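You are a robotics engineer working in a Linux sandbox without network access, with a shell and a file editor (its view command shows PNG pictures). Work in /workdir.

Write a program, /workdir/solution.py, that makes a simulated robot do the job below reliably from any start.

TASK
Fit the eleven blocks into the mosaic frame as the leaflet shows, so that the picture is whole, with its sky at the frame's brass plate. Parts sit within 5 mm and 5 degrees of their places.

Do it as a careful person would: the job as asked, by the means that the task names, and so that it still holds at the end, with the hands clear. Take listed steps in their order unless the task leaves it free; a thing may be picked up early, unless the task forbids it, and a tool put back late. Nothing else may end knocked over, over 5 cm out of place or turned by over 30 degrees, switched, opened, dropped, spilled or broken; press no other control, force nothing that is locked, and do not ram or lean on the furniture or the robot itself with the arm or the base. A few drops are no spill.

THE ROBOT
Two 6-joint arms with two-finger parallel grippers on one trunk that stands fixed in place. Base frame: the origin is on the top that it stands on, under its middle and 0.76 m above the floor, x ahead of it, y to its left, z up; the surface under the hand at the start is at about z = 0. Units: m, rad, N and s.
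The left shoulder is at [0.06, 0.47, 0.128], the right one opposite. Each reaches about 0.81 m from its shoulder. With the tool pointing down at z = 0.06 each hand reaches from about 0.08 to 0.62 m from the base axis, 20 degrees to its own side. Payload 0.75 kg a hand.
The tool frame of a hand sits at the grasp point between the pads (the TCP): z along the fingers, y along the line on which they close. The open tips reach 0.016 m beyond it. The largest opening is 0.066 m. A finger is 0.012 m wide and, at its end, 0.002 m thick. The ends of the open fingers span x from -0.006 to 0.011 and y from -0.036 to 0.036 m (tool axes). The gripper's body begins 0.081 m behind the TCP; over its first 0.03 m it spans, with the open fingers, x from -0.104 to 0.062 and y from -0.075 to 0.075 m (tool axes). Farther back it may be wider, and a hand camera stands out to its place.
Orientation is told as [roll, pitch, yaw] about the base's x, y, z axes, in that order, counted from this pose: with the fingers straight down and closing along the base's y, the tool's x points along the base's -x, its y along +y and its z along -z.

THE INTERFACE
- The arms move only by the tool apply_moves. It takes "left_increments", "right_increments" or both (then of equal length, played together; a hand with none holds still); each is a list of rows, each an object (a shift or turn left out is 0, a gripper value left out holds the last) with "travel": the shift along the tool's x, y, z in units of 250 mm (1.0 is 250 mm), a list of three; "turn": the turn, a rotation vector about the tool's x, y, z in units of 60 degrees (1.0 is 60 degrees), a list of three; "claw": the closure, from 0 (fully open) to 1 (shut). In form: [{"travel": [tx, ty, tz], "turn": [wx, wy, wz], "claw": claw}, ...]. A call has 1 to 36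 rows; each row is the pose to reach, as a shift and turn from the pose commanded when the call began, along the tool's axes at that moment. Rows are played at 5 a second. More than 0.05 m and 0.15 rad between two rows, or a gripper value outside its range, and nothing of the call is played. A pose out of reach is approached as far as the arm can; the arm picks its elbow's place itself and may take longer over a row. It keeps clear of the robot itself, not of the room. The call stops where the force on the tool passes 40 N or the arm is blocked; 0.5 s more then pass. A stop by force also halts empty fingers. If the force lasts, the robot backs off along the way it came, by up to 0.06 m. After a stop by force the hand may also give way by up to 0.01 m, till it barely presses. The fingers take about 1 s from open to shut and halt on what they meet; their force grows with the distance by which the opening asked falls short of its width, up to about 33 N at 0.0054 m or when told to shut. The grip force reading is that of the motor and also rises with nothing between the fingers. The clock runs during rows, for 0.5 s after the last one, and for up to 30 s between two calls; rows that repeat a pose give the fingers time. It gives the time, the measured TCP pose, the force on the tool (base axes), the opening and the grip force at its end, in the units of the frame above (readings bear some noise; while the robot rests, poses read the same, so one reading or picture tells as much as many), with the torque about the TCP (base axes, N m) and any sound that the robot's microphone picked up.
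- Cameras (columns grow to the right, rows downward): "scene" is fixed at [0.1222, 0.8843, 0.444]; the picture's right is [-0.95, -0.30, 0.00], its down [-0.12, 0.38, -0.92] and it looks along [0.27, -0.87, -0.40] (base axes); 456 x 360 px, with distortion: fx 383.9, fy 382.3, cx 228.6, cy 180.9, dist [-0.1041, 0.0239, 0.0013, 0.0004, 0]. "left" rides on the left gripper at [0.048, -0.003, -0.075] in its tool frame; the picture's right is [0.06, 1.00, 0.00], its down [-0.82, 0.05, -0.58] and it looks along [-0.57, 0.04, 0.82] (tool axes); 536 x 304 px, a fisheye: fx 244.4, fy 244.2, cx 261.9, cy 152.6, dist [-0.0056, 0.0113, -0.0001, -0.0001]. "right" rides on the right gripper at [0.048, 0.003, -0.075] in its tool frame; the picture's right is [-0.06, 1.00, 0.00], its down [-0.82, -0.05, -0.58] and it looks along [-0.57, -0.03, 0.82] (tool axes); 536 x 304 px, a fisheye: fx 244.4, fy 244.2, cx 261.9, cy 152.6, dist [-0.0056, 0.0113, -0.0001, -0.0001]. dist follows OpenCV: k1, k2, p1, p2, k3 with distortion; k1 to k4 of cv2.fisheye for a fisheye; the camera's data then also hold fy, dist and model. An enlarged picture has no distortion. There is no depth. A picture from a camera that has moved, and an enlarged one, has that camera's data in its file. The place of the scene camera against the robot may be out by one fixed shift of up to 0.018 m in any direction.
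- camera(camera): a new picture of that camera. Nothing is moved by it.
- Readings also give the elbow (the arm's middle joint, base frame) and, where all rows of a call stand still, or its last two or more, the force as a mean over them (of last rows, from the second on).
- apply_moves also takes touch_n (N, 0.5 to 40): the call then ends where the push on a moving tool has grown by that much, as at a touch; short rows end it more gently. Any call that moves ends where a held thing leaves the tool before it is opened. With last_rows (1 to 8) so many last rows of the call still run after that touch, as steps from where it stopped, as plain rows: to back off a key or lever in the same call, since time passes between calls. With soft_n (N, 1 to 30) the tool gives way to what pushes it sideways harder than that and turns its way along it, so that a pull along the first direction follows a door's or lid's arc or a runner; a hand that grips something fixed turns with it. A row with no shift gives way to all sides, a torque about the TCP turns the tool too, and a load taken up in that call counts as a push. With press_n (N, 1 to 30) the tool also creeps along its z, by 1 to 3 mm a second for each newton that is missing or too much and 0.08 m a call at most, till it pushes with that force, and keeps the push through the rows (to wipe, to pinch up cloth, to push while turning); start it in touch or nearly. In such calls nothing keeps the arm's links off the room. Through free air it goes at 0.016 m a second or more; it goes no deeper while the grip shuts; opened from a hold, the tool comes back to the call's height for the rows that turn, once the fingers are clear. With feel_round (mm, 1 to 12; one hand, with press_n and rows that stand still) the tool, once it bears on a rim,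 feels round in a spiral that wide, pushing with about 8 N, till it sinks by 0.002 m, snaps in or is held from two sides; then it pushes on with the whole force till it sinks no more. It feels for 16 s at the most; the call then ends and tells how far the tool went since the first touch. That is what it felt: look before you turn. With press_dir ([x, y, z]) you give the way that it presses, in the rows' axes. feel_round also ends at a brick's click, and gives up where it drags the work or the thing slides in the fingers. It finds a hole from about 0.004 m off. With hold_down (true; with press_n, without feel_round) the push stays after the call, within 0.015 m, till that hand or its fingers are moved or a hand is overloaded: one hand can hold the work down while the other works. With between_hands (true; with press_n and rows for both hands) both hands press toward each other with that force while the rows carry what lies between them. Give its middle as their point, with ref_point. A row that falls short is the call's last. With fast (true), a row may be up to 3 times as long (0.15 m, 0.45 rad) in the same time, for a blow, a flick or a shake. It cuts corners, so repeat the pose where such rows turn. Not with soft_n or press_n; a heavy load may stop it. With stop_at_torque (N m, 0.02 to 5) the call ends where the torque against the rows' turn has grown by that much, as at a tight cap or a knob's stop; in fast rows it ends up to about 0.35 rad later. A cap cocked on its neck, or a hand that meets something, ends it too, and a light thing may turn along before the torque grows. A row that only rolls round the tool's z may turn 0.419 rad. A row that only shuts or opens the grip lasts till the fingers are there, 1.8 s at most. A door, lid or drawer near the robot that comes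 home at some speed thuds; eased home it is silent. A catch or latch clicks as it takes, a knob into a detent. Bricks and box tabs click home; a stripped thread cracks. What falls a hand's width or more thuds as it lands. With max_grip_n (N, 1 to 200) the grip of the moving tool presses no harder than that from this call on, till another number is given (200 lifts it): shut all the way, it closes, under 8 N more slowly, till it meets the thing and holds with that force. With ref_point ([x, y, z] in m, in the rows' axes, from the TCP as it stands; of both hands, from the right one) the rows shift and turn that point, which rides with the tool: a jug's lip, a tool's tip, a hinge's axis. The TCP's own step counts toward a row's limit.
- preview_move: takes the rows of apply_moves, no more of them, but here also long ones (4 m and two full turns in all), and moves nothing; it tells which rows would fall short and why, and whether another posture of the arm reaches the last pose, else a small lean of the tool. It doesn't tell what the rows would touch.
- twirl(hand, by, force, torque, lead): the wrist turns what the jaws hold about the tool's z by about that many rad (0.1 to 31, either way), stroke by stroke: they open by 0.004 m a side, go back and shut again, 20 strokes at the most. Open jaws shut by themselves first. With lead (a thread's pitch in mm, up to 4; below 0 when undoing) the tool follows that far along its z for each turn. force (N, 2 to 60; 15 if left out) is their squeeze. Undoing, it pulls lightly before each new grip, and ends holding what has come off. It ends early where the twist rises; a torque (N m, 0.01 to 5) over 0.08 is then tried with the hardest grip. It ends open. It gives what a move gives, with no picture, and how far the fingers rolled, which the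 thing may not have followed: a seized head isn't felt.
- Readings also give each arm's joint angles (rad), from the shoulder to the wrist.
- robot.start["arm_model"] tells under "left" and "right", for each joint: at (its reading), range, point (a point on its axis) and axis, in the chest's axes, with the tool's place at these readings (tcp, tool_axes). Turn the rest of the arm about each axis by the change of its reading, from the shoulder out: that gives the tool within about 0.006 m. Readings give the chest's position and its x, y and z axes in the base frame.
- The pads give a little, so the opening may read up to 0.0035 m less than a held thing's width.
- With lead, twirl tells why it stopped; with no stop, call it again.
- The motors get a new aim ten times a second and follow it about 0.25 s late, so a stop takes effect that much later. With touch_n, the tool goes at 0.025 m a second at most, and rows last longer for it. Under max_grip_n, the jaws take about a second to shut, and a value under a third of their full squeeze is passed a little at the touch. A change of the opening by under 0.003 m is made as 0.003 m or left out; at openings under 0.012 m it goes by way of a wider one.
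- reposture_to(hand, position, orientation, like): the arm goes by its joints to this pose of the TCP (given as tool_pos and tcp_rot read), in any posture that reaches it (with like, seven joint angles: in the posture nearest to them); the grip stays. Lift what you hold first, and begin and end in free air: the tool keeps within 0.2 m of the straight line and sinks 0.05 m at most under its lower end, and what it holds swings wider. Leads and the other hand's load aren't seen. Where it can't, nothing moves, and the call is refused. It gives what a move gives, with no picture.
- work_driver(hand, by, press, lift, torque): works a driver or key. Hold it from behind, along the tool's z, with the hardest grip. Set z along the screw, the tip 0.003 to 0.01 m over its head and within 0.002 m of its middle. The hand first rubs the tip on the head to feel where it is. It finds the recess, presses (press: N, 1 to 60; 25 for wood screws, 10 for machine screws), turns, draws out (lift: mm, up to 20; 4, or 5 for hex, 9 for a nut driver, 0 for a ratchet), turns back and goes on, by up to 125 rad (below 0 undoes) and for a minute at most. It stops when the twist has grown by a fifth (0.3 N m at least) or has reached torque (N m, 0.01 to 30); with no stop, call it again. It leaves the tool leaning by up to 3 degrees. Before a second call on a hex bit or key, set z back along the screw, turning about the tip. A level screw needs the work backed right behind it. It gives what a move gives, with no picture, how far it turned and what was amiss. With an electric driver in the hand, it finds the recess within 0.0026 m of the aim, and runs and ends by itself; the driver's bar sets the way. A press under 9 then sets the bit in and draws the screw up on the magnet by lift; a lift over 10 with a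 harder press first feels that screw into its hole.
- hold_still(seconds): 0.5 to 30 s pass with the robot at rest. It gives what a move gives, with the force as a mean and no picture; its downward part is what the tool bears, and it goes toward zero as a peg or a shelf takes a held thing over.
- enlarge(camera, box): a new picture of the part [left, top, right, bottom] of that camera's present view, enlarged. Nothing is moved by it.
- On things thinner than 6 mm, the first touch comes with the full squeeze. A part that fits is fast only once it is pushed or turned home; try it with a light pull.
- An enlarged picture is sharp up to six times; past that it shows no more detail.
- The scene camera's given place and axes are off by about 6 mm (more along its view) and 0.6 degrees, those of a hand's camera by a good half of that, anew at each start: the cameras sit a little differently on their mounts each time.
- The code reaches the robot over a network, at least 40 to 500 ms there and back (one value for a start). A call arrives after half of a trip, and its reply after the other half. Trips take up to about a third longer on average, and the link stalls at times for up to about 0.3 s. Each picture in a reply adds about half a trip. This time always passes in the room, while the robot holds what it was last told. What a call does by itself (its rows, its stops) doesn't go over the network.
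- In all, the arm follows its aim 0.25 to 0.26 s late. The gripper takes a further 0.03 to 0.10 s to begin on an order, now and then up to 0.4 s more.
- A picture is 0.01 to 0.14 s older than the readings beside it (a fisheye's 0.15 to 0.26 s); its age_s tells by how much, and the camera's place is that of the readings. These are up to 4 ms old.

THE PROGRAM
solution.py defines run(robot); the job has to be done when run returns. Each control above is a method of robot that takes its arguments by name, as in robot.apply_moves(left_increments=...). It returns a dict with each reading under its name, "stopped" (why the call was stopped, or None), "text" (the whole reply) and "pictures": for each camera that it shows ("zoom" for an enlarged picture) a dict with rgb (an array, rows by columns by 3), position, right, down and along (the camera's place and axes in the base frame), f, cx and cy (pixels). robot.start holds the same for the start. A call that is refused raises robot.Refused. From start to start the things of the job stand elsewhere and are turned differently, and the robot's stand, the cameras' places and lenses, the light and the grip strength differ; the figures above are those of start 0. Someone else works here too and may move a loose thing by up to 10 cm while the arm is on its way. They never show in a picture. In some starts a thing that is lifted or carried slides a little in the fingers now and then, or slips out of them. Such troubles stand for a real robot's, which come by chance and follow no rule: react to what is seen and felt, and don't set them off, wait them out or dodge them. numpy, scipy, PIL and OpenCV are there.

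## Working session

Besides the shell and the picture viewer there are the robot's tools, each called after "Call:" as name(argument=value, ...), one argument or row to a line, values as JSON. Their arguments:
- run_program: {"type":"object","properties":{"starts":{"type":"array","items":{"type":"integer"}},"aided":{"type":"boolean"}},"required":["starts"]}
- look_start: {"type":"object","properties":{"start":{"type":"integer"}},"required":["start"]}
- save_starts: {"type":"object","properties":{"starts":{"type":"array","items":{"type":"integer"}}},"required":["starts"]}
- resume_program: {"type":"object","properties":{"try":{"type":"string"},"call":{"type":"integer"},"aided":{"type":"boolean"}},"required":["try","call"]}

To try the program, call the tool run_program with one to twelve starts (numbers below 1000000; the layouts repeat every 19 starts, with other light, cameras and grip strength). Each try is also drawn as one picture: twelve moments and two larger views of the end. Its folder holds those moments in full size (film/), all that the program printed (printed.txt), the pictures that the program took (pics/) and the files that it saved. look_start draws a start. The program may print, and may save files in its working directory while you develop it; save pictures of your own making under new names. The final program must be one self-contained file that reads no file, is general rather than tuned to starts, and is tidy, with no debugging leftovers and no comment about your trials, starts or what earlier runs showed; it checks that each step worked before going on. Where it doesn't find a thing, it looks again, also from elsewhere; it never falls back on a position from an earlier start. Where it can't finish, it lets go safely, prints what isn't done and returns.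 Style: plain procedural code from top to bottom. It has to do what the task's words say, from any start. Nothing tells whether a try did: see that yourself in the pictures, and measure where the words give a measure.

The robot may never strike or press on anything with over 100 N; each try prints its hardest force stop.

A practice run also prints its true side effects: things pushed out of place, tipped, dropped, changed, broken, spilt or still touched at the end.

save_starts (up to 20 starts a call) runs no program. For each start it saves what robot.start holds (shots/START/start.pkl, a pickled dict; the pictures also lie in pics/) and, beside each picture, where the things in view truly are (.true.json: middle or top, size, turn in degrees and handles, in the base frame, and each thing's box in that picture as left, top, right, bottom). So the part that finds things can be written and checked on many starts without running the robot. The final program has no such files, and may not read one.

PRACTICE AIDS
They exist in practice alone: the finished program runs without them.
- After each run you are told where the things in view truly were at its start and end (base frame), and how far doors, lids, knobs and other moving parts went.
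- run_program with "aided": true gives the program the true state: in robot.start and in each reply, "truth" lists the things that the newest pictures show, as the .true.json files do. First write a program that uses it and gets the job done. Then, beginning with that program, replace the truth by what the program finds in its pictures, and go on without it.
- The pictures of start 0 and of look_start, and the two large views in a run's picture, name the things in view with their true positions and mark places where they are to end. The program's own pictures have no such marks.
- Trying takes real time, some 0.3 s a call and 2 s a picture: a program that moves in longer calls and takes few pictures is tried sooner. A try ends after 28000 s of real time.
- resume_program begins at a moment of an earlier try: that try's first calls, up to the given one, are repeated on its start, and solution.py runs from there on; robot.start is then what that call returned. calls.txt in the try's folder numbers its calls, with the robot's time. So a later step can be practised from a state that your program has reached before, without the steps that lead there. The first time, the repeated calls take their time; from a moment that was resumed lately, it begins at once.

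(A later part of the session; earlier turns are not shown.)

```bash
cd /workdir; cat src/g_task.py
```

```text
# ---------------------------------------------------------------- handling the blocks

# Where each block is pushed once it is in, east and north of its place in millimetres. That lies
# beyond what it then touches, so the blocks close up and those to come have all the room there is.
SNUG = {"S": (-3, 3), "h": (-4, 3), "m": (-5.5, 3.5), "c": (-7, -2), "T": (-4, -2), "k": (4, 4),
        "P": (5, 5), "N": (-5, 5), "Z": (0, 5), "L": (2, 5), "B": (-4, 4)}
# The blocks that go in between two others, with the one to their west and the one to their east.
BETWEEN = {"P": "mk", "N": "Tm", "Z": "NP"}


def pick(job, arm, key, grip):
    """Close in on the block, looking twice on the way, take it and lift it."""
    job.tried.append((key, grip.tool))
    make_way(job, arm)
    go(job, arm, job.blocks[key] @ grip.tool @ pose([0, 0, -0.05]), grip.opening)
    for back, reach in ((DEPTH + 0.007, 0.012), (0, 0.003)):
        moved = sight_block(job, arm, key, reach)
        scene, tool = scenery(job, job.blocks), job.blocks[key] @ grip.tool
        if moved > reach + 0.002 or pick_cost(job, arm, scene, tool, grip, 0.0024 + grip.slack / 4) == np.inf:
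            raise Setback("the %s block lies differently than was thought" % NAMES[key])
        if back:
            straight(job, arm, tool @ pose([0, 0, -back]))
    leeway = np.clip(distance(carry(tool, finger_points(grip.opening)), scene.low) / 3, 0.0008, 0.0015)
    settle(job, arm, tool @ pose([0, 0, -DEPTH - 0.004]), TIP, leeway, 3)
    inch(job, arm, tool @ pose([0, 0, -0.004]), TIP, leeway)
    settle(job, arm, tool, TIP, leeway)
    say(job, "  at grip", mm(gap(tool @ pose(TIP), tool_of(job, arm) @ pose(TIP))))  #D
    if miss(job, arm, tool, TIP)[1] > 0.0047 - grip.least:
        raise Setback("the fingers did not get down beside the %s block" % NAMES[key])
    hold = inv(squared(inv(job.blocks[key]) @ tool_of(job, arm)))
    hold[1, 3] -= carry(hold @ grip.closed, TIP)[1]
    if grip.draw:
        set_fingers(job, arm, 0, 6)
        say(job, "  soft", arm.width, job.off(key, tool_of(job, arm) @ hold)); take_view(job, arm); say(job, "  ", job.off(key, tool_of(job, arm) @ hold))  #D
        tool = shifted(tool, [-grip.draw, 0, 0.004])
        straight(job, arm, tool, 0.005)
        job.blocks[key] = tool @ hold
        take_view(job, arm); say(job, "  drawn", arm.width, job.off(key, tool_of(job, arm) @ hold))  #D
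    set_fingers(job, arm, 0)
    if abs(arm.width - grip.width + 0.0015) > 0.004:
        say(job, "  width", arm.width)  #D
        set_fingers(job, arm, grip.opening)
        raise Setback("the fingers missed the %s block" % NAMES[key])
    arm.held, arm.hold = key, hold
    del job.blocks[key]
    straight(job, arm, shifted(tool, [0, 0, 0.025]))
    sight_load(job, arm)
    job.tried.pop()


def withdraw(job, arm, key, reach):
    """Lift the hand off the block and see where the block has come to lie."""
    above = shifted(tool_of(job, arm), [0, 0, 0.025])
    inch(job, arm, shifted(above, [0, 0, -0.013]), TIP, 0.001)
    straight(job, arm, above, rest=0)
    back = above @ pose([0, 0, -0.02])
    clear = strain(job, arm, scenery(job, job.blocks), [back], finger_points(WIDEST), 0.002) < np.inf
    straight(job, arm, back if clear else above, opening=WIDEST, rest=5 if arm.width < EMPTY else 3)
    sight_block(job, arm, key, reach)


def let_go(job, arm):
    """Stop pushing, open the fingers a little and withdraw; over a neighbour's edge they open less, not to shove it."""
    key, tool = arm.held, tool_of(job, arm)
    job.blocks[key], arm.held = resting(job, key, tool @ arm.hold), None
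    deep = carry(tool, TIP)[2] < job.blocks[key][2, 3] - 0.003
    arm.way = np.zeros(6)
    play(job, arm, [arm.joints - lag(arm, arm.joints, arm.way)] * 3, min(arm.width + PLAY + 0.002 * deep, WIDEST))
    withdraw(job, arm, key, 0.006)


def drag(job, key, move):
    """Press the closed fingertips lightly on the block's top and draw it along."""
    arm, before = move.arm, carry(job.blocks[key], move.spot)
    make_way(job, arm)
    go(job, arm, move.tool @ pose([0, 0, -0.05]), WIDEST)
    moved = sight_block(job, arm, key, 0.012)
    tool = shifted(move.tool, carry(job.blocks[key], move.spot) - before)
    postures = trace(job, arm, tool, move.shift)
    if moved > 0.014 or not postures:
        raise Setback("the %s block lies differently than was thought" % NAMES[key])
    set_fingers(job, arm, 0)
    straight(job, arm, shifted(tool, [0, 0, 0.008]))
    settle(job, arm, shifted(tool, [0, 0, 0.005]), TIP, 0.0015, 2)
    follow(job, arm, np.linspace(arm.joints, postures[0], 4)[1:])
    say(job, "  pressed", mm(gap(tool @ pose(TIP), tool_of(job, arm) @ pose(TIP))), job.reply[arm.name + "_wrist_force"])  #D
    follow(job, arm, postures[1:])
    say(job, "  dragged", mm(move.shift), mm(gap(tool @ pose(TIP), tool_of(job, arm) @ pose(TIP))), job.reply[arm.name + "_wrist_force"])  #D
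    if np.linalg.norm(move.shift) > 0.02:
        job.blocks[key] = shifted(job.blocks[key], move.shift)
    withdraw(job, arm, key, 0.012)


def foot_of(arm):
    return carry(arm.hold, [0, 0, -THICK])


def let_fall(job, arm):
    """Open the fingers and draw them away behind the block, which is then to be looked for."""
    key, tool = arm.held, tool_of(job, arm)
    place = tool @ arm.hold
    take_view(job, arm); say(job, "  before", mm(carry(place, block_points(key))[:, 2].min()), job.off(key, place))  #D
    job.lost[key], arm.held = place[:3, 3], None
    set_fingers(job, arm, min(arm.width + 0.012, WIDEST))
    take_view(job, arm); say(job, "  opened", job.off(key, place))  #D
    straight(job, arm, shifted(tool, [*-0.03 * place[:2, 2], 0.008]))
    take_view(job, arm); say(job, "  drawn", job.off(key, place))  #D
    straight(job, arm, shifted(tool_of(job, arm), [0, 0, 0.025]))


def set_down(job, arm, tool):
    """Put the held block down where it is when the tool has this pose."""
    place = tool @ arm.hold
    go(job, arm, shifted(tool, [0, 0, HOVER]))
    sight_load(job, arm)
    straight(job, arm, shifted(place, [0, 0, 0.007]) @ inv(arm.hold))
    sink(job, arm, place @ inv(arm.hold), foot_of(arm), 0.004, 0)
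    if is_upright(inv(arm.hold)):
        let_go(job, arm)
    else:
        let_fall(job, arm)


def put_aside(job, arm):
    """Set the held block down on the nearest free place from which it can be taken again, else where it is."""
    key, tool, scene = arm.held, tool_of(job, arm), scenery(job, job.blocks)
    grip, load = new_grip(TIP, np.eye(3), arm.width, 0), load_of(key, arm.hold, arm.width)
    for most, stage in product((0.5, 3), stages(key, scene, [tool @ arm.hold])):
        goal = release(key, stage, inv(arm.hold))
        if (pick_cost(job, arm, scene, goal, grip) < most and can_grip(job, key, stage, job.blocks, 0.5)
                and route(job, arm, scene, tool, shifted(goal, [0, 0, HOVER]), load)):
            break
    else:
        goal = resting(job, key, tool @ arm.hold) @ inv(arm.hold)
    set_down(job, arm, goal)


# ---------------------------------------------------------------- fitting a block

def near_home(job, key, east, north, up, yaw=0):
    """The block's pose in the room when it is this far from its place."""
    return job.mosaic @ home(key) @ pose([east, north, up], [0, 0, yaw])


def offset(job, key):
    """How far the block lies from its place: east, north, up and turns about these."""
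    return gap(home(key), inv(job.mosaic) @ job.blocks[key])


def inward_of(key):
    """The way, east and north, that leads the block away from the rims that it lies against."""
    rows, columns = np.nonzero(TILING == key)
    return np.array([int(0 in columns) - int(6 in columns), int(5 in rows) - int(0 in rows)])


def entry(job, key):
    """East, north and yaw at which the block best passes its neighbours, its room there and the tightest way."""
    solids = np.vstack([boxes(GROUND)] + [block_boxes(other, job.blocks[other]) for other in job.seated])
    points = at_height(np.vstack([outline(key), walk(outline(key), 0.003)[0]]), -THICK / 2)
    liked = np.r_[3.5 * inward_of(key), 0]

    def room(shift):
        return distances(carry(near_home(job, key, *shift[:2] * MM, 0, shift[2] / 50), points), solids) / MM

    best = minimize(lambda shift: np.exp(-room(shift) / 0.7).sum() + 0.03 * ((shift - liked) ** 2 * [1, 1, 4]).sum(),
                    np.zeros(3), method="Powell").x
    tightest = min(np.eye(3)[:2], key=lambda way: max(room(best + 1.5 * way).min(), room(best - 1.5 * way).min()))
    return best * [MM, MM, 1 / 50], room(best).min() * MM, tightest


def sight_both(job, arm):
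    """Look at the held block and the frame; gives the height of the block's highest corner over the floor."""
    view = sight_load(job, arm)
    if view is None:
        raise Setback("the %s block is not seen in the hand" % NAMES[arm.held])
    job.frame_seen = sight_frame(job, arm, view)
    if not job.frame_seen: say(job, "SETBACK", "(frame not seen)")  #D
    say(job, "   NOW", mm(gap(home(arm.held) @ pose([0, 0, -THICK]), inv(job.mosaic) @ tool_of(job, arm) @ arm.hold @ pose([0, 0, -THICK]))), "off", job.off(arm.held, tool_of(job, arm) @ arm.hold))  #D
    return carry(tool_of(job, arm) @ arm.hold, at_height(outline(arm.held), -THICK))[:, 2].max() - FLOOR_Z


def pass_neighbours(job, arm, attempt):
    """Lower the held block's foot between the blocks that lie in the frame; gives east, north and yaw."""
    key = arm.held
    for height in (0.005, None):
        sight_both(job, arm)
        if height and not job.frame_seen and attempt == 0:
            trace_frame(job)
            raise Setback("the frame is not where it was")
        shift, room, tightest = entry(job, key)
        leeway = np.clip(room / 2, 0.0007, 0.002)
        say(job, "  entry", mm(shift), "room", mm(room), tightest)  #D
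        shift[:2] += 0.0007 * (attempt > 1) * np.array([np.cos(2.4 * attempt), np.sin(2.4 * attempt)])
        tool = near_home(job, key, *shift[:2], THICK, shift[2]) @ inv(arm.hold)
        if height:
            settle(job, arm, raised(arm, tool, height), foot_of(arm), max(leeway, 0.001))
    if not sink(job, arm, tool, foot_of(arm), leeway, 0.005):
        say(job, "  rub")  #D
        rub = [near_home(job, key, *(shift + tightest * size * MM)[:2], THICK - 0.005, shift[2]) @ inv(arm.hold)
               for size in (0, 2.5, -2.5, 3.5, -3.5, 0)]
        follow(job, arm, line(job, arm, rub, 0.002) or [arm.joints])
    if sight_both(job, arm) > THICK - 0.0015 and room < 0.01:
        raise Setback("the %s block caught on a neighbour" % NAMES[key])
    return shift


def pass_rim(job, arm, attempt, east, north, yaw):
    """Push the held block clear of the rim, which is lower, and take it down as far as the fingers can go."""
    key, inward = arm.held, inward_of(arm.held)
    clear = np.maximum((2.5 + min(attempt, 3) / 2) * MM, inward * [east, north])
    east, north = np.where(inward, clear * inward, [east, north])
    tool = near_home(job, key, east, north, RIM_Z - FLOOR_Z, 0 if inward.any() else yaw) @ inv(arm.hold)
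    fingers, scene = carry(inv(arm.hold), finger_points(arm.width + PLAY + 0.003)), scenery(job, job.blocks)
    rise = next((z for z in np.arange(0.002, 0.012, 0.0005)
                 if distance(carry(near_home(job, key, 0, 0, z), fingers), scene.low) > 0), 0.012)
    say(job, "  rise", mm(rise))  #D
    sink(job, arm, tool, foot_of(arm), 0.0015, RIM_Z - FLOOR_Z - rise)
    if sight_both(job, arm) > max(rise + 0.004, 0.008):
        raise Setback("the %s block caught on the rim" % NAMES[key])
    return rise


def insert(job, arm):
    key = arm.held
    attempt, job.attempts[key] = job.attempts[key], job.attempts[key] + 1
    go(job, arm, near_home(job, key, 0, 0, HOVER) @ inv(arm.hold))
    rise = pass_rim(job, arm, attempt, *pass_neighbours(job, arm, attempt))
    settle(job, arm, near_home(job, key, *np.array(SNUG[key]) * MM, rise) @ inv(arm.hold), foot_of(arm), 0.0015, 3)
    let_go(job, arm)


def make_room(job, key):
    """If the two blocks that this one goes between lie close, draw one of them aside; tells whether it did."""
    if key not in BETWEEN or key != waiting(job)[0] or job.shoves[key] > job.attempts[key] // 2 + 1:
        return False
    spots = [CELLS[other][np.argmin(np.linalg.norm(CELLS[other] + gap(home(key), home(other))[:2], axis=1))]
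             for other in BETWEEN[key]]
    west, east = (offset(job, other)[0] - offset(job, other)[5] * spot[1] for other, spot in zip(BETWEEN[key], spots))
    say(job, "  between", mm(west), mm(east))  #D
    if east - west > 0.0015:
        return False
    job.shoves[key] += 1
    which = int(east + west < 0)
    shift = job.mosaic[:3, 0] * ((0.008 - east) if which else (-0.008 - west))
    move = stroke(job, BETWEEN[key][which], [spots[which]], shift)
    if move:
        drag(job, BETWEEN[key][which], move)
    return bool(move)


def is_seated(job, key):
    off, top = offset(job, key), carry(job.blocks[key], at_height(outline(key), 0))[:, 2].max()
    if np.hypot(*off[:2]) < 0.05 and key not in job.seated: say(job, "SEAT", key, mm(off), mm(top - SEAT_Z))  #D
    return is_nearly_seated(job, key) and np.hypot(*off[:2]) < 0.007 and abs(off[5]) < 0.08 and top < SEAT_Z + 0.0035


def is_nearly_seated(job, key):
    off = offset(job, key)
    return np.hypot(*off[:2]) < 0.014 and abs(off[5]) < 0.2 and off[2] < 0.013 and tilt_of(job.blocks[key]) < ASKEW


def press_home(job, key):
    """A stroke that presses on the block where it stands highest and draws it to its place, or None."""
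    spots = sorted(SPOTS[key], key=lambda spot: -round(carry(job.blocks[key], [*spot, 0])[2] / 0.004))
    shift = np.r_[0.004 * inward_of(key) - offset(job, key)[:2], -max(offset(job, key)[2], 0) / 2]
    return stroke(job, key, spots[:3], job.mosaic[:3, :3] @ shift)


# ---------------------------------------------------------------- the job

def take_on(job, key, arm, grip, stage):
    """Carry out a plan: take the block and put it down on its way, or fit it."""
    pick(job, arm, key, grip)
    if stage is not None:
        set_down(job, arm, release(key, stage, inv(arm.hold)))
    elif can_seat(job, arm):
        insert(job, arm)


def carry_on(job, arm, key):
    """Go on with the block that a hand still holds: try again to fit it, or put it down to take it anew."""
    if sight_load(job, arm) and arm.held == key and job.attempts[key] % 4 < 3 and can_seat(job, arm):
        insert(job, arm)
    else:
        job.attempts[arm.held] += 1
        put_aside(job, arm)


def move_on(job, key):
    """Fit a loose block, or do what has to come first: make room for it, draw it along or put it somewhere handier."""
    nearly = is_nearly_seated(job, key)
    if not nearly and make_room(job, key):
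        return
    job.presses[key] += nearly
    steps = None if nearly and job.presses[key] % 3 else plan(job, key, grips(key, job.blocks[key]))
    if not steps and not nearly:
        look_closer(job, key)
        steps = plan(job, key, grips(key, job.blocks[key])) or plan(job, key, skew_grips(job, key))
    if steps:
        take_on(job, key, *steps)
        return
    move = press_home(job, key) if nearly else way_out(job, key)
    if move is None:
        forget(job, key)
        raise Setback("the %s block can be neither gripped nor drawn" % NAMES[key])
    drag(job, key, move)


def free(job, key):
    """Bring the block out if it lies tight against the furniture, where the least nudge would shut it in."""
    for arm in job.arms:
        if arm.held:
            put_aside(job, arm)
    if not search(job, [key], job.lost.get(key)) or can_grip(job, key, job.blocks[key], {}, 0.5):
        return True
    move_on(job, key)
    return False


def advance(job, key):
    """Take the block that is due one step on; tells whether it is due no longer."""
    for arm in job.arms:
        if arm.held:
            carry_on(job, arm, key)
            return False
    if not search(job, [key], job.lost.get(key)):
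        raise Setback("the %s block was not found" % NAMES[key])
    if is_nearly_seated(job, key) and not is_seated(job, key):
        inspect(job, [key])
    if key in job.blocks and is_seated(job, key):
        job.seated.append(key)
    elif key in job.blocks and waiting(job)[0] == key:
        move_on(job, key)
    return waiting(job)[:1] != [key]


def check_whole(job):
    """Look over the finished picture, one half with each hand; only blocks that lie flat in place stay seated."""
    keys = sorted(job.seated, key=lambda key: job.blocks[key][1, 3])
    for half in (keys[:6], keys[6:]):
        half = [key for key in half if key in job.blocks]
        inspect(job, half)
        job.seated += [key for key in half if key in job.blocks and is_seated(job, key)]
    return not waiting(job)


def stand_by(job):
    """Bring both hands to their own sides, where their moves begin."""
    for arm in job.arms:
        reposture(job, arm, parked(arm))
    return True


def clear_hand(job, arm):
    if arm.held:
        put_aside(job, arm)
    park(job, arm)
    return True


def recover(job):
    """After a setback, get the hands clear and note a block that has left them."""
    for arm in job.arms:
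        tool = tool_of(job, arm)
        back_off(job, arm)
        if arm.held and arm.width < EMPTY:
            job.lost[arm.held], arm.held = (tool @ arm.hold)[:3, 3], None


def persist(job, tries, step, *subject):
    """Repeat a step till it tells that it is done, recovering from whatever goes wrong; tells whether it got done."""
    for _ in range(tries):
        try:
            if job.shaken:
                recover(job)
            job.shaken = False
            if step(job, *subject):
                return True
        except Exception as trouble:  # a setback, a refused call or a fit that broke down
            say(job, "SETBACK", trouble if isinstance(trouble, Setback) else __import__("traceback").format_exc())  #D
            job.shaken, job.trouble = True, str(trouble)
    return False


def assemble(job):
    """Do the job; tells whether the picture was seen to be whole."""
    if not (persist(job, 2, stand_by) and persist(job, 4, calibrate)):
        return False
    persist(job, 2, search, list(NAMES))
    for key in list(job.blocks):
        persist(job, 5, free, key)
    for _ in range(4 * len(NAMES)):
        if not waiting(job):
            if persist(job, 1, check_whole):
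                return True
        elif not persist(job, 16, advance, waiting(job)[0]):
            return False
    return False


def run(robot):
    job = SimpleNamespace(
        robot=robot, arms=[new_arm(robot.start, "left", 1), new_arm(robot.start, "right", -1)],
        room=ROUGH_ROOM, mosaic=np.eye(4), doubt=None, frame_seen=False,
        blocks={}, seated=[], lost={}, tried=[], attempts=Counter(), shoves=Counter(), presses=Counter(),
        shaken=False, trouble="none")
    debug(job)  #D
    whole = assemble(job)
    for arm in job.arms:
        if not persist(job, 3, clear_hand, arm):
            print("Not done: the %s hand is not clear." % arm.name)
    if whole:
        print("The picture is whole.")
    else:
        print("Not done: the picture was not seen whole. Blocks not in place: %s. Last trouble: %s."
              % (", ".join(NAMES[key] for key in waiting(job)) or "none", job.trouble))
    say(job, "END", "".join(job.seated), worst(job)); pickle.dump(job.log, open("log.pkl", "wb"))  #D
```

```bash
cd /workdir; cat src/c_vision.py | sed -n 1,260p; cat dev/lib.py; cat dev/t57.py dev/t58.py; cat src/0_debug.py
```

```text
# ---------------------------------------------------------------- finding things in a picture

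FREE = np.array([0.02, 0.02, 0.02, 0.3, 0.3, 0.3])
FIXED = np.full(6, 1e-6)
TILTED, ASKEW = 0.25, 0.9  # a block that is tilted by more than these leans on something, or has tumbled


def score_of(found):
    return found[1]


def new_view(picture, camera):
    image = picture["rgb"].astype(np.float32)
    return SimpleNamespace(image=image, blurred={0: image}, f=picture["f"], camera=camera,
                           centre=np.array([picture["cx"], picture["cy"]]),
                           hidden=np.zeros(image.shape[:2], np.uint8))


def project(view, seen):
    """Pixels of points given in the camera's axes."""
    return seen[..., :2] / np.maximum(seen[..., 2:], 0.005) * view.f + view.centre


def colours_at(view, points):
    pixels = project(view, carry(inv(view.camera), points))
    return cv2.remap(view.image, np.float32(pixels[None]), None, cv2.INTER_LINEAR, borderMode=cv2.BORDER_REPLICATE)[0]


def hide_fingers(view, mount, width):
    for hull in finger_hulls(width):
        cv2.fillPoly(view.hidden, [cv2.convexHull(np.int32(project(view, carry(inv(mount), hull))))], 1)
    view.hidden = cv2.dilate(view.hidden, np.ones((7, 7), np.uint8))


def in_sight(view, pixels):
    height, width = view.hidden.shape
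    u, v = np.clip(pixels[..., 0], 0, width - 1).astype(int), np.clip(pixels[..., 1], 0, height - 1).astype(int)
    return (u > 3) & (v > 3) & (u < width - 4) & (v < height - 4) & (view.hidden[v, u] == 0)


def behind(eye, points, key, place):
    """Which of the points the block hides from the eye."""
    return cast(key, carry(inv(place), eye), carry(inv(place), points))[0] < 0.97


def visible(view, points, covers):
    """Which of the points are in the picture and behind none of these blocks."""
    use = in_sight(view, project(view, carry(inv(view.camera), points)))
    for key in covers:
        use &= ~behind(view.camera[:3, 3], points, key, covers[key])
    return use


def match_edges(view, camera, place, model, reach, others):
    """Look across each visible edge of the model, up to reach pixels, for its step of colour."""
    relative = inv(camera) @ place
    span = max(2.0, reach / 3)
    model = model[::int(np.clip(reach / 3, 1, 3))]
    points, ways = model[:, :3], model[:, 3:6]
    seen, sight = carry(relative, points), inv(relative)[:3, 3] - points
    facing = (sight[:, 0] * ways[:, 1] - sight[:, 1] * ways[:, 0]) / (sight[:, 2] + 1e-9)
    pixels = project(view, seen)
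    along = project(view, carry(relative, points + 1e-4 * ways)) - pixels
    along /= np.linalg.norm(along, axis=1, keepdims=True) + 1e-12
    grain = np.maximum(span * seen[:, 2] / view.f, 1e-5)
    due = (facing > model[:, 10]) & (facing <= model[:, 11]) & (grain > model[:, 12]) & (grain <= model[:, 13])
    use = np.nonzero(due & (seen[:, 2] > 0.02) & in_sight(view, pixels))[0]
    for key, other in others.items():
        use = use[~behind(camera[:3, 3], carry(place, points[use]), key, other)]
    found = SimpleNamespace(points=points[use], group=model[use, 9], share=len(use) / max(due.sum(), 1),
                            across=along[use, ::-1] * [-1, 1], target=pixels[use], good=np.zeros(len(use), bool))
    if len(use):
        blur = int(reach / 7)
        if blur not in view.blurred:
            view.blurred[blur] = cv2.GaussianBlur(view.image, (0, 0), blur)
        count = int(np.ceil(4 * reach / span))
        offsets = np.arange(-count - 3, count + 4) * span / 4
        scan = found.target[:, None] + found.across[:, None] * offsets[:, None]
        profile = sum(cv2.remap(view.blurred[blur], np.float32(scan + k * along[use, None]), None, cv2.INTER_LINEAR,
                                borderMode=cv2.BORDER_REPLICATE) for k in (-0.8, 0.8)) / 2
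        change = (profile[:, 4:] - profile[:, :-4]) / ((profile[:, 4:] + profile[:, :-4]) / 2 + 40)
        wanted = (change * model[use, None, 6:9]).sum(2)
        merit = (wanted - 0.5 * np.sqrt(np.maximum((change ** 2).sum(2) - wanted ** 2, 0)))[:, 1:-1]
        merit[(wanted[:, 1:-1] < wanted[:, 2:]) | (wanted[:, 1:-1] < wanted[:, :-2])] = 0
        offsets, rows = offsets[3:-3], np.arange(len(use))
        best = np.argmax(merit * (1 - 0.5 * (offsets / reach) ** 2), 1)
        before, peak, after = (wanted[rows, best + k] for k in range(3))
        between = np.clip((after - before) / np.maximum(2 * peak - before - after, 1e-6), -1, 1)
        found.target = found.target + found.across * (offsets[best] + between * span / 8)[:, None]
        found.good = merit[rows, best] > 0.04
    return found


def misfit(view, camera, place, found):
    """Each edge point's distance from its match in pixels, and its gradient by the point's place."""
    seen = carry(inv(camera) @ place, found.points)
    error = ((found.target - project(view, seen)) * found.across).sum(1)
    slope = np.c_[found.across, -(found.across * seen[:, :2]).sum(1) / seen[:, 2]] * view.f / seen[:, 2:]
    return error, slope @ camera[:3, :3].T


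def fit(view, places, slacks, reaches, camera_slack=FIXED, models=EDGES, covers={}):
    """Move the things and the camera, each within its slack, till the edges lie on the picture's.

    Gives the camera with its doubt, the places, for each thing its support (the part of
    its visible edges that was found) and share (the part that is visible), and the agreement of all.
    """
    keys, camera, places, start = list(places), view.camera, dict(places), dict(places)
    stiffness = np.concatenate([camera_slack] + [slacks[key] for key in keys]) ** -2.0
    for reach in reaches:
        blocks = dict(covers, **{key: places[key] for key in keys if key in NAMES})
        matches = {key: match_edges(view, camera, places[key], models[key], reach,
                                    {k: blocks[k] for k in blocks if k != key}) for key in keys}
        for scale in (reach / 2, reach / 3, reach / 4):
            normal = np.diag(stiffness)
            pull = stiffness * np.concatenate([gap(camera, view.camera)] + [gap(places[k], start[k]) for k in keys])
            for i, key in enumerate(keys):
                found = matches[key]
                error, slope = misfit(view, camera, places[key], found)
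                points = carry(places[key], found.points)
                jacobian = np.c_[-slope, -np.cross(points - camera[:3, 3], slope),
                                 slope, np.cross(points - places[key][:3, 3], slope)]
                weight = found.good * np.array([1, 0.6, 0.3, 0.6])[found.group.astype(int)]
                weight = weight / (1 + (error / scale) ** 2) ** 2 / (reach / 2) ** 2
                index = np.r_[0:6, 6 * i + 6:6 * i + 12]
                normal[np.ix_(index, index)] += jacobian.T @ (jacobian * weight[:, None])
                pull[index] += jacobian.T @ (error * weight)
            steps = np.linalg.solve(normal, pull).reshape(-1, 6)
            camera = nudged(camera, steps[0])
            places = {key: nudged(places[key], step) for key, step in zip(keys, steps[1:])}
    result = SimpleNamespace(camera=camera, places=places, support={}, share={}, doubt=np.linalg.inv(normal)[:6, :6])
    hits = []
    for key, found in matches.items():
        hit = found.good & (np.abs(misfit(view, camera, places[key], found)[0]) < max(0.8, reaches[-1] / 4))
        result.support[key] = [hit[found.group == g].sum() / (np.sum(found.group == g) + 4) for g in range(4)]
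        result.share[key] = found.share
        hits += list(hit[found.group <= BORDER])
    result.agreement = sum(hits) / (len(hits) + 20)
    return result


def colour_features(image):
    """Logarithms of colour ratios and, counting less, of brightness."""
    mix = np.float32([[1, -1, 0], [0.5, 0.5, -1], [0.2, 0.2, 0.2]])
    return np.log(np.float32(image) + 30) @ mix.T


def edge_features(features):
    """The direction of the edges, without regard to which side is the brighter."""
    gx, gy = cv2.Sobel(features, -1, 1, 0) / 8, cv2.Sobel(features, -1, 0, 1) / 8
    xx, yy, xy = (gx * gx).sum(2), (gy * gy).sum(2), (gx * gy).sum(2)
    return np.dstack([xx - yy, 2 * xy]) / (xx + yy + 0.03 ** 2)[..., None]


def top_view(view, middle, size, grain):
    """The picture as seen from straight above on the level of middle, and where it is known."""
    axis = np.arange(-size, size, grain / 2) + grain / 4
    grid = np.dstack([*np.meshgrid(axis + middle[0], axis + middle[1]), np.full((len(axis),) * 2, middle[2])])
    pixels = project(view, carry(inv(view.camera), grid))
    image = cv2.remap(cv2.GaussianBlur(view.image, (0, 0), 0.8), np.float32(pixels), None, cv2.INTER_LINEAR,
                      borderMode=cv2.BORDER_REPLICATE)
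    known = in_sight(view, pixels)
    if known.any():
        image[~known] = np.median(image[known], 0)
    image = cv2.resize(image, (len(axis) // 2,) * 2, interpolation=cv2.INTER_AREA)
    return colour_features(cv2.GaussianBlur(image, (0, 0), 0.7)), known[::2, ::2][:len(image), :len(image)]


def template(key, yaw, grain):
    """A turned thing from above: its colours, its mask and its outline."""
    half = np.linalg.norm(EDGES[key][:, :2], axis=1).max() // grain + 2
    axis = (np.arange(3 * (2 * half + 1)) - 3 * half - 1) * grain / 3
    points = np.dstack(np.meshgrid(axis, axis)) @ rot([0, 0, yaw])[:2, :2]
    if key == "frame":
        beyond = (np.abs(points) - [98.5 * MM, 84.5 * MM]).max(2)
        inside, image = beyond < 14 * MM, np.float32(np.where(beyond[..., None] < 0, FLOOR, RIM))
    else:
        inside = (np.abs(points[:, :, None] - CELLS[key]).max(3) <= CELL / 2).any(2)
        image = printed(PICTURE, points + home(key)[:2, 3])
    image, inside = (cv2.GaussianBlur(np.float32(a), (0, 0), 2.2)[1::3, 1::3] for a in (image, inside))
    return colour_features(image), np.float32(inside > 0.8), edge_features(np.dstack([inside, inside]) * 0.25)


def guesses(view, key, middle, size, count):
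    """The likeliest level places of a thing within a square round middle."""
    def spread(image, kernel):
        return cv2.filter2D(image, -1, kernel, borderType=cv2.BORDER_REPLICATE)

    grain = (5 if key == "frame" else 2.5) * MM
    features, known = top_view(view, middle, size, grain)
    lines = edge_features(features)
    yaws = np.arange(36) * np.pi / 18
    scores = []
    for yaw in yaws:
        colours, mask, rim = template(key, yaw, grain)
        mask /= mask.sum()
        mean = (colours * mask[..., None]).sum((0, 1))
        colours = colours - mean
        means = spread(features, mask)
        variance = np.maximum(spread((features ** 2).sum(2), mask) - (means ** 2).sum(2), 0)
        own = ((colours ** 2).sum(2) * mask).sum()
        shared = sum(spread(features[..., c], colours[..., c] * mask) for c in range(3))
        outlined = sum(spread(lines[..., c], rim[..., c]) for c in range(2)) / np.linalg.norm(rim, axis=2).sum()
        scores.append(shared / np.sqrt(own * (variance + 0.15 * own)) + 0.7 * outlined
                      - 0.6 * np.linalg.norm(means - mean, axis=2))
    scores = np.where(known, scores, -9)
    places = []
    for _ in range(count):
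        turn, row, column = np.unravel_index(np.argmax(scores), scores.shape)
        places.append(pose(middle + np.r_[(np.array([column, row]) + 0.5) * grain - size, 0], [0, 0, yaws[turn]]))
        scores[np.arange(turn - 2, turn + 3) % 36, max(row - 3, 0):row + 4, max(column - 3, 0):column + 4] = -9
    return places


def likeness(view, key, place, covers):
    """How well the colours on the block's top agree with its part of the picture, up to 1."""
    spots = (CELLS[key][:, None] + np.mgrid[-12:13:2, -12:13:2].reshape(2, -1).T * MM).reshape(-1, 2)
    points = carry(place, at_height(spots, 0))
    use = visible(view, points, covers)
    if use.sum() < 50:
        return 0
    seen = colour_features(colours_at(view, points[use]))
    known = colour_features(printed(PICTURE, spots[use] + home(key)[:2, 3]))
    tint = np.linalg.norm(seen.mean(0) - known.mean(0))
    seen, known = seen - seen.mean(0), known - known.mean(0)
    return (seen * known).sum() / np.sqrt((seen ** 2).sum() * (known ** 2).sum() + 1e-6) - max(tint - 0.3, 0)


def block_score(view, result, key, covers):
    """How sure a fitted block is, up to 1; other things reach about 0.55."""
    support = result.support[key]
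    alike = likeness(view, key, result.places[key], covers)
    return (0.45 * support[PRINT] + 0.25 * support[BORDER] + 0.3 * alike) * min(1, 0.5 + result.share[key])


def body_edges(view, key, place, reach):
    """The edges that the view has of a block in any attitude, against the colours that it shows reach beyond them."""
    (points, ways), eye = wires(key), carry(inv(place), view.camera[:3, 3])
    aside = np.cross(eye - points, ways)
    aside /= np.linalg.norm(aside, axis=1, keepdims=True)
    left, right = (looks(key, place, view.camera[:3, 3], carry(place, points + 0.8 * MM * way),
                         colours_at(view, carry(place, points + reach * way)))[0] for way in (aside, -aside))
    seen = (cast(key, eye, points)[0] > 0.99) & (np.abs(left - right).sum(1) > 40)
    shown = (EDGES[key][:, 9] == PRINT) & (eye[2] > 0.3 * np.linalg.norm(eye))
    return np.vstack([edges(points, ways, left, right, BORDER)[seen], EDGES[key][shown]])


def glimpse(view, place, covers):
    """Points on a grid across the line of sight at a place, as far as they are in view."""
    middle = carry(inv(view.camera) @ place, [0, 0, -THICK / 2])
    points = carry(view.camera, middle + at_height(np.mgrid[-30:31, -30:31].reshape(2, -1).T * 2 * MM, 0))
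    return points[visible(view, points, covers)]


def track_body(view, key, place, slack, reaches, covers):
    """Fit a block by the edges of its whole body; gives its place, and a score for its edges and colours."""
    if len(glimpse(view, place, covers)) < 500:
        return place, 0
    for part, beyond in zip(np.array_split(reaches, 2), (0.009, 0.0018)):
        result = fit(view, {key: place}, {key: slack}, part, models={key: body_edges(view, key, place, beyond)},
import pickle,time,sys,os,glob
for _f in sorted(glob.glob('/workdir/src/[a-z]_*.py'))+['/workdir/src/0_debug.py']: exec(compile(open(_f).read(),_f,'exec'))
from ld import load,sheet
campose=read_camera;readpose=read_tool
def draw(im,view,key,place,col,camera=None):
    camera=view.camera if camera is None else camera
    if key in NAMES: cv2.polylines(im,[np.int32(np.clip(project(view,carry(inv(camera)@place,at_height(outline(key),0))),-9999,9999)*16)],True,col,1,cv2.LINE_AA,4)
    else:
        for x,y in ((98.5,84.5),(112.5,98.5)):
            for a in project(view,carry(inv(camera)@place,at_height(walk(rectangle(-x,x,-y,y)*MM,.004)[0],RIM_Z))):cv2.circle(im,tuple(np.int32(np.clip(a,-9,999))),1,col,-1)
def start_of(d): return pickle.load(open('/workdir/shots/%d/start.pkl'%(int(d.split('start')[1])%19),'rb'))
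def view_of(e,lens=None):
    v=new_view(e['picture'],e['camera']);hide_fingers(v,e['mount'],e['width'])
    vv,u=(np.indices(v.hidden.shape)-v.centre[::-1,None,None])/v.f;s=np.hypot(u,vv)+1e-9
    v.hidden[np.abs(152.6+244.4*np.arctan(s)*vv/s-152)>152]=1
    return v
MOS=pose(turn=[0,0,-np.pi/2])
def shown(e):
    v=view_of(e);im=e['picture']['rgb'].copy();im[v.hidden>0]//=2
    for k,p in e['found'].items():
        if p is not None:draw(im,v,k,p,(255,0,255),e['frame_fit'].camera if 'frame_fit' in e and not e['held'] and e.get('frame_ok') else None)
    if 'frame_fit' in e:
        r=e['frame_fit']
        for k,p in r.places.items():draw(im,v,k,p,(0,255,0),r.camera)
    cv2.putText(im,'%d %s %s'%(e['call'],e['hand'],e['held'] or ''),(5,22),0,.7,(255,255,0),2);return im
def job_at(d,call=None):
    L=load(d);st=start_of(d);V=[e for e in L if e['tag']=='view' and (call is None or e['call']<=call)];e=V[-1]
    job=SimpleNamespace(arms=[new_arm(st,'left',1),new_arm(st,'right',-1)],room=e['room'],mosaic=MOS,blocks=dict(e['blocks'],**e['found']),seated=list(e['seated']),tried=[],lost={},attempts=Counter(),shoves=Counter(),presses=Counter())
    for a in job.arms:
        m=[v for v in V if v['hand']==a.name][-1];a.offsets=m['offsets'];a.mount=m['mount'];a.joints=a.command=m['joints'] if m is e else parked(a)
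        if m is e: a.held,a.hold,a.width=e['held'],e['hold'],e['width']
    return job
from lib import *
SL=np.array([0.005,0.005,0.0002,0.003,0.003,0.1])
rows=[]
for d in sorted(sum([glob.glob('../runs/%s_*'%a) for a in sys.argv[2:]],[])):
    d=os.path.basename(d)
    try:L=load(d)
    except Exception: continue
    cnt=Counter()
    for e in L:
        if e['tag']!='view' or e['held'] or 'frame_fit' not in e or e['frame_fit'].agreement<.5:continue
        v=None
        for k,p in e['found'].items():
            t=e['truth'].get(NAMES[k]+' mosaic block')
            if p is None or not t or k in e['seated']:continue
            off=gap(MOS@home(k),p)
            if np.hypot(*off[:2])>.014 or abs(off[5])>.2: continue
            cnt[k]+=1
            if cnt[k]>5:continue
            if v is None: v=view_of(e);v.camera=e['frame_fit'].camera
            covers={o:q for o,q in e['blocks'].items() if o!=k}
            r=fit(v,{k:p},{k:FIXED},[2.5],covers=covers);s0=block_score(v,r,k,covers)
            eye=v.camera[:3,3];st=levelled(shifted(p,(p[:3,3]-eye)*((SEAT_Z-eye[2])/(p[2,3]-eye[2])-1)))
            q,s1=track_block(v,k,st,SL,.003,covers)
            top=carry(p,at_height(outline(k),0))[:,2].max()-SEAT_Z
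            rows.append((d,e['call'],k,t['centre'][2]*1000-31,t['tilt'],t['foot_top_z'][1]*1000-41,top*1000,np.degrees(tilt_of(p)),s0,s1,np.linalg.norm(eye-p[:3,3])*1000))
    del L
pickle.dump(rows,open(sys.argv[1],'wb'))
import pickle,numpy as np
R=pickle.load(open('r1.pkl','rb'))+pickle.load(open('r2.pkl','rb'))
ok=[r for r in R if r[3]<.9 and r[4]<1.5];bad=[r for r in R if r not in ok]
print(len(ok),len(bad))
f=lambda r:'%s %d %s true z %.0f tilt %.0f top %.0f | est top %.1f tilt %.1f free %.2f seated %.2f diff %.3f dist %.0f'%(*r[:10],r[8]-r[9],r[10])
print('top est pct',np.percentile([r[6] for r in ok],[1,10,50,90,97,99,100]).round(1))
print('diff pct',np.percentile([r[8]-r[9] for r in ok],[1,10,50,90,97,99,100]).round(3))
for r in sorted(ok,key=lambda r:-r[6])[:32]:print(f(r))
print()
for r in sorted(bad,key=lambda r:r[8]-r[9]):print(f(r))
import pickle, time  #D
def mm(v): return "[" + " ".join("%.1f" % (1000 * a) for a in np.ravel(v)) + "]"  #D
def say(job, *words):  #D
    if not hasattr(job, "log"): return print(*words)  #D
    with open("say.txt", "a") as out: print("%d %.0fs" % (job.calls, job.reply["t"]), *words, file=out)  #D
    if words[0] in ("SETBACK", "END") and tuple(map(str, words)) != getattr(job, "said", None): job.said = tuple(map(str, words)); print(job.calls, *words)  #D
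def debug(job):  #D
    job.log, job.calls, job.reply, robot = [], 0, job.robot.start, job.robot  #D
    last = [robot.start]  #D
    class Spy:  #D
        start, Refused = robot.start, getattr(robot, "Refused", Exception)  #D
        def __getattr__(self, name):  #D
            def call(**args):  #D
                last[0] = getattr(robot, name)(**args); return last[0]  #D
            return call  #D
    job.robot = Spy()  #D
    job.truth = lambda: {t["name"]: t for t in last[0].get("truth", [])}  #D
    def off(key, place):  #D
        t, f = job.truth().get(NAMES[key] + " mosaic block"), {t["name"]: t for t in robot.start.get("truth", [])}.get("mosaic frame")  #D
        if not t or not f or place is None: return "-"  #D
        return mm(carry(place, [0, 0, -0.01]) - t["centre"] + [*f["centre"][:2], 0]) + " yaw %.1f tilt %.1f/%s" % (np.degrees(wrapped(yaw_of(place) - np.radians(t["yaw"]))), np.degrees(tilt_of(place)), t["tilt"])  #D
    job.off = off  #D
def worst(job):  #D
    o = np.array([offset(job, k) for k in job.seated] or [np.zeros(6)])  #D
    return "worst %.1f mm %.1f deg" % (1000 * np.hypot(o[:, 0], o[:, 1]).max(), np.degrees(np.abs(o[:, 5]).max()))  #D
```

```bash
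cd /workdir; grep -n -B14 -A14 "SEAT Z" runs/049_start445/say.txt | cut -c1-220 | head -120
```

```text
384-346 522s       inch [0.6 1.8 -3.2 -5.0 -9.1 3.0] step [0.0 4.6 0.0 6.8 3.6 -2.6] [0.0 0.0 0.0 -0.0 -0.0 0.0]
385-348 524s    load Z 0.85 width 0.0541 slid [0.0 0.0 0.1 -0.4 1.3 1.2] off [-3.0 -3.1 -0.8] yaw -0.2 tilt 2.3/2
386-348 524s    frame 0.66 0.66 0.97 0.14 [0.5 0.5 0.2 2.0 2.6 1.9] moved [-0.2 -0.0 0.2 0.3 -0.2 -0.6]
387-348 524s    NOW [-2.3 -2.4 10.4 -16.1 36.8 -3.8] off [-3.2 -3.1 -0.6] yaw -0.2 tilt 2.3/2
388-348 524s   rise [9.5]
389-349 524s    load Z 0.84 width 0.0541 slid [0.0 0.0 0.0 -0.1 -0.7 0.9] off [-3.0 -3.2 0.3] yaw -0.3 tilt 2.3/2
390-349 524s    frame 0.64 0.64 0.97 0.14 [0.5 0.5 0.2 2.1 2.6 1.9] moved [-0.1 0.1 -0.2 0.6 -1.5 -0.5]
391-349 524s    NOW [-2.3 -2.3 10.1 -13.8 38.4 -5.2] off [-3.2 -3.0 0.1] yaw -0.3 tilt 2.3/2
392-349 524s       inch [7.3 -2.3 -0.6 -38.4 -13.9 5.2] step [9.6 3.0 -0.0 0.0 -24.3 11.0] [0.0 0.0 0.0 0.0 0.0 -0.0]
393-350 526s       inch [6.8 1.2 1.6 -28.0 -10.4 3.6] step [11.9 -2.4 0.0 0.0 -6.5 13.5] [2.0 0.0 0.0 0.0 -0.0 2.0]
394-351 527s       inch [6.7 1.4 1.4 -28.0 -8.5 5.1] step [17.0 0.0 0.0 -14.1 -6.2 24.6] [4.0 -0.0 0.0 0.0 -2.0 4.0]
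395-353 530s       inch [0.0 -0.0 12.0 0.0 0.0 0.0] step [0.0 -22.1 -0.0 0.0 9.7 -3.2] [0.0 0.0 0.0 -0.0 -0.0 0.0]
396-357 534s    frame 0.68 0.67 0.98 0.3 [0.6 0.5 0.2 2.0 2.6 1.3] moved [0.3 -0.1 0.2 -1.4 -0.2 2.3]
397-357 534s   sight Z 0.65 moved [-0.4 0.6 3.1 -105.2 100.6 37.7] off [-2.2 -4.3 -0.9] yaw 0.1 tilt 8.2/7
398:357 534s SEAT Z [2.4 -2.1 4.0 -112.8 -87.9 19.6] [11.1]
399-360 544s    frame 0.64 0.64 0.64 0.84 0.45 [0.3 0.8 0.3 2.8 1.6 1.5] moved [-1.9 0.5 -0.1 -6.5 2.0 2.3]
400-360 544s   inspect Z 0.76 off [-2.4 -3.0 -0.3] yaw 0.4 tilt 6.7/7
401:360 544s SEAT Z [2.1 -2.2 4.6 -117.0 11.4 23.8] [9.5]
402-360 544s stroke Z right cost 0.0 spot [14.0 -14.0 0.0] shift [6.2 2.1 -2.3] axis [ 0.  0. -1.] x [-1.  0.  0.]
403-362 547s    frame 0.67 0.67 0.9 0.33 [0.3 0.5 0.3 2.3 1.7 1.3] moved [-0.0 -0.5 -0.3 1.8 -2.9 -2.1]
404-362 547s   sight Z 0.8 moved [0.2 -0.1 -0.3 -7.1 -11.6 -4.1] off [-2.0 -3.2 -0.6] yaw 0.1 tilt 6.0/7
405-364 552s       inch [-0.1 -0.4 -3.0 -1.0 0.5 4.1] step [0.0 6.6 0.0 0.0 0.0 -4.0] [0.0 0.0 0.0 0.0 0.0 0.0]
406-366 555s   pressed [1.2 2.1 1.1 12.9 -5.7 -2.7] [0.8, 0.9, 17.7]
407-367 557s   dragged [6.2 2.1 -2.3] [6.2 6.9 0.6 26.9 -14.4 7.7] [-5.7, -9.0, 19.9]
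408-367 557s       inch [0.0 -0.0 12.0 0.0 0.0 0.0] step [0.0 -27.0 0.0 0.0 11.1 0.0] [0.0 0.0 0.0 0.0 0.0 0.0]
409-371 561s    frame 0.70 0.70 0.91 0.32 [0.2 0.5 0.2 2.1 1.4 0.9] moved [0.1 -0.7 -0.2 2.0 -1.2 1.5]
410-371 561s   sight Z 0.78 moved [1.5 1.1 -1.1 -5.6 -12.4 -4.8] off [-2.4 -4.1 -1.8] yaw -0.2 tilt 5.3/7
411:371 561s SEAT Z [1.1 -0.5 3.2 -93.1 -1.1 14.3] [7.1]
412-373 564s    frame 0.63 0.63 0.63 0.79 0.47 [0.3 0.7 0.3 2.8 1.7 1.5] moved [0.0 0.7 0.1 -3.3 4.0 1.4]
413-373 564s   inspect Z 0.73 off [0.6 -4.5 -6.7] yaw 0.9 tilt 0.0/7
414:373 564s SEAT Z [1.5 1.6 -1.7 -0.6 0.5 33.3] [-1.7]
415-373 564s plan L left cost 1.21 at [-0.0 0.0 -8.5] width 0.027 yaw 0 pitch 0 closing [0. 1. 0.] open [42.0] draw 0 room [33.2 5.8] stage None
416-376 575s   sight L 0.67 moved [-1.2 -3.8 11.6 -116.4 10.8 -25.3] off [1.0 -2.6 0.0] yaw -0.5 tilt 6.8/7
417-378 578s   sight L 0.73 moved [0.4 -0.2 -0.0 -1.2 5.6 -2.1] off [1.4 -2.8 0.0] yaw -0.6 tilt 6.9/7
418-378 578s       inch [-0.8 -0.3 -4.0 -2.4 10.3 -4.0] step [0.0 17.8 -0.0 -3.8 -4.6 7.4] [0.0 0.0 0.0 0.0 0.0 0.0]
419-379 579s       inch [0.6 -1.3 -7.6 -5.9 -3.5 -3.2] step [0.0 33.7 0.0 -8.8 -21.8 17.0] [0.0 0.0 0.0 -0.0 -0.0 2.0]
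420-380 580s       inch [-0.6 0.1 -4.6 0.0 -12.5 5.5] step [-5.1 18.7 -0.0 5.3 -9.2 -8.6] [0.0 0.0 0.0 -0.0 -0.0 0.0]
421-381 582s       inch [-1.2 0.9 -1.7 -6.1 -13.6 3.9] step [0.0 6.9 -0.0 3.2 0.0 -1.5] [-0.0 0.0 0.0 0.0 -0.0 -0.0]
422-382 583s   at grip [1.3 -0.4 1.3 11.0 12.0 -3.7]
423-385 586s    load L 0.77 width 0.026 slid [1.0 0.2 -1.4 6.7 6.0 -4.3] off [1.7 -3.7 -0.5] yaw -0.1 tilt 7.4/7
424-388 594s    load L 0.89 width 0.026 slid [-0.1 -0.0 0.2 7.7 -1.5 0.9] off [-3.5 -2.3 0.3] yaw -0.0 tilt 0.8/1
425-388 594s    frame 0.76 0.97 0.16 [0.5 0.6 0.5 2.5 3.6 1.7] moved [0.3 -0.6 -0.7 -7.3 -3.6 -1.5]
426-388 594s    NOW [-1.9 -3.2 32.5 -10.5 -3.4 -2.4] off [-3.1 -3.1 -0.5] yaw -0.1 tilt 0.6/1
427-388 594s   entry [0.5 -2.6 6.4] room [2.7] [0. 1. 0.]
428-388 594s       inch [0.8 -3.1 -7.6 -5.9 -13.9 8.8] step [-5.5 15.0 0.0 11.6 -19.3 -16.9] [0.0 0.0 0.0 0.0 0.0 0.0]
--
519-478 713s   sight B 0.73 moved [0.2 1.0 -2.6 -45.8 -19.4 -6.9] off [-3.1 -3.8 -0.7] yaw 0.2 tilt 0.0/0
520-478 713s SEAT B [-1.2 0.9 -0.7 0.6 -0.2 -14.8] [-0.6]
521-478 713s SEAT B [-1.2 0.9 -0.7 0.6 -0.2 -14.8] [-0.6]
522-481 722s    frame 0.67 0.67 0.67 0.77 0.35 [0.4 0.8 0.3 3.1 2.2 1.4] moved [-2.1 -0.7 -0.2 -3.2 -6.7 5.1]
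523-481 722s   inspect k 0.73 off [-3.5 -3.1 2.4] yaw -1.0 tilt 0.0/0
524-481 722s   inspect B 0.8 off [-3.5 -3.6 0.6] yaw 0.4 tilt 0.1/0
525-481 722s   inspect c 0.73 off [-4.4 -3.9 2.4] yaw -0.5 tilt 0.0/0
526-481 722s   inspect P 0.78 off [-3.4 -4.6 0.6] yaw -0.3 tilt 0.0/0
527-481 722s   inspect Z 0.78 off [-3.2 -3.4 0.1] yaw 0.1 tilt 0.0/0
528-481 722s   inspect m 0.79 off [-2.5 -4.6 0.7] yaw -1.0 tilt 0.0/0
529-481 722s SEAT k [0.1 -0.5 2.4 -0.1 -0.8 -17.2] [2.4]
530-481 722s SEAT B [-1.4 0.5 0.6 -1.1 -0.5 -11.3] [0.7]
531-481 722s SEAT c [-0.1 -1.4 2.4 -0.4 0.7 -8.6] [2.4]
532-481 722s SEAT P [-1.4 0.6 0.6 -0.4 -0.4 -5.7] [0.6]
533:481 722s SEAT Z [-1.6 0.9 0.1 -0.4 0.4 1.2] [0.2]
534-481 722s SEAT m [-1.4 0.5 0.7 0.3 -0.2 -17.2] [0.7]
535-484 731s    frame 0.71 0.86 0.34 [0.5 0.9 0.3 3.3 2.3 1.6] moved [-2.5 -1.1 0.4 1.7 1.2 8.1]
536-484 731s   inspect h 0.85 off [-2.0 -3.1 -3.3] yaw -0.7 tilt 0.0/0
537-484 731s   inspect L 0.76 off [-7.9 -4.3 -0.7] yaw 0.5 tilt 8.5/0
538-484 731s   inspect N 0.79 off [-5.4 -3.5 -1.1] yaw 0.4 tilt 0.0/0
539-484 731s   inspect T 0.83 off [-5.7 -3.5 -0.5] yaw 0.5 tilt 0.1/0
540-484 731s   inspect S 0.77 off [-3.9 -3.0 -1.4] yaw 0.4 tilt 0.1/0
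541-484 731s SEAT h [-1.9 1.0 -3.3 0.7 -0.2 -11.8] [-3.2]
542-484 731s SEAT L [-0.7 -1.4 -0.8 -147.5 2.5 8.7] [1.3]
543-484 731s SEAT N [-1.5 -1.4 -1.1 -0.5 0.6 7.3] [-1.1]
544-484 731s SEAT T [-1.5 -1.7 -0.5 -0.9 0.0 8.3] [-0.5]
545-484 731s SEAT S [-2.0 -1.0 -1.4 0.9 0.4 6.3] [-1.4]
546-485 738s END kBcPZmhLNTS worst 2.5 mm 1.0 deg
```

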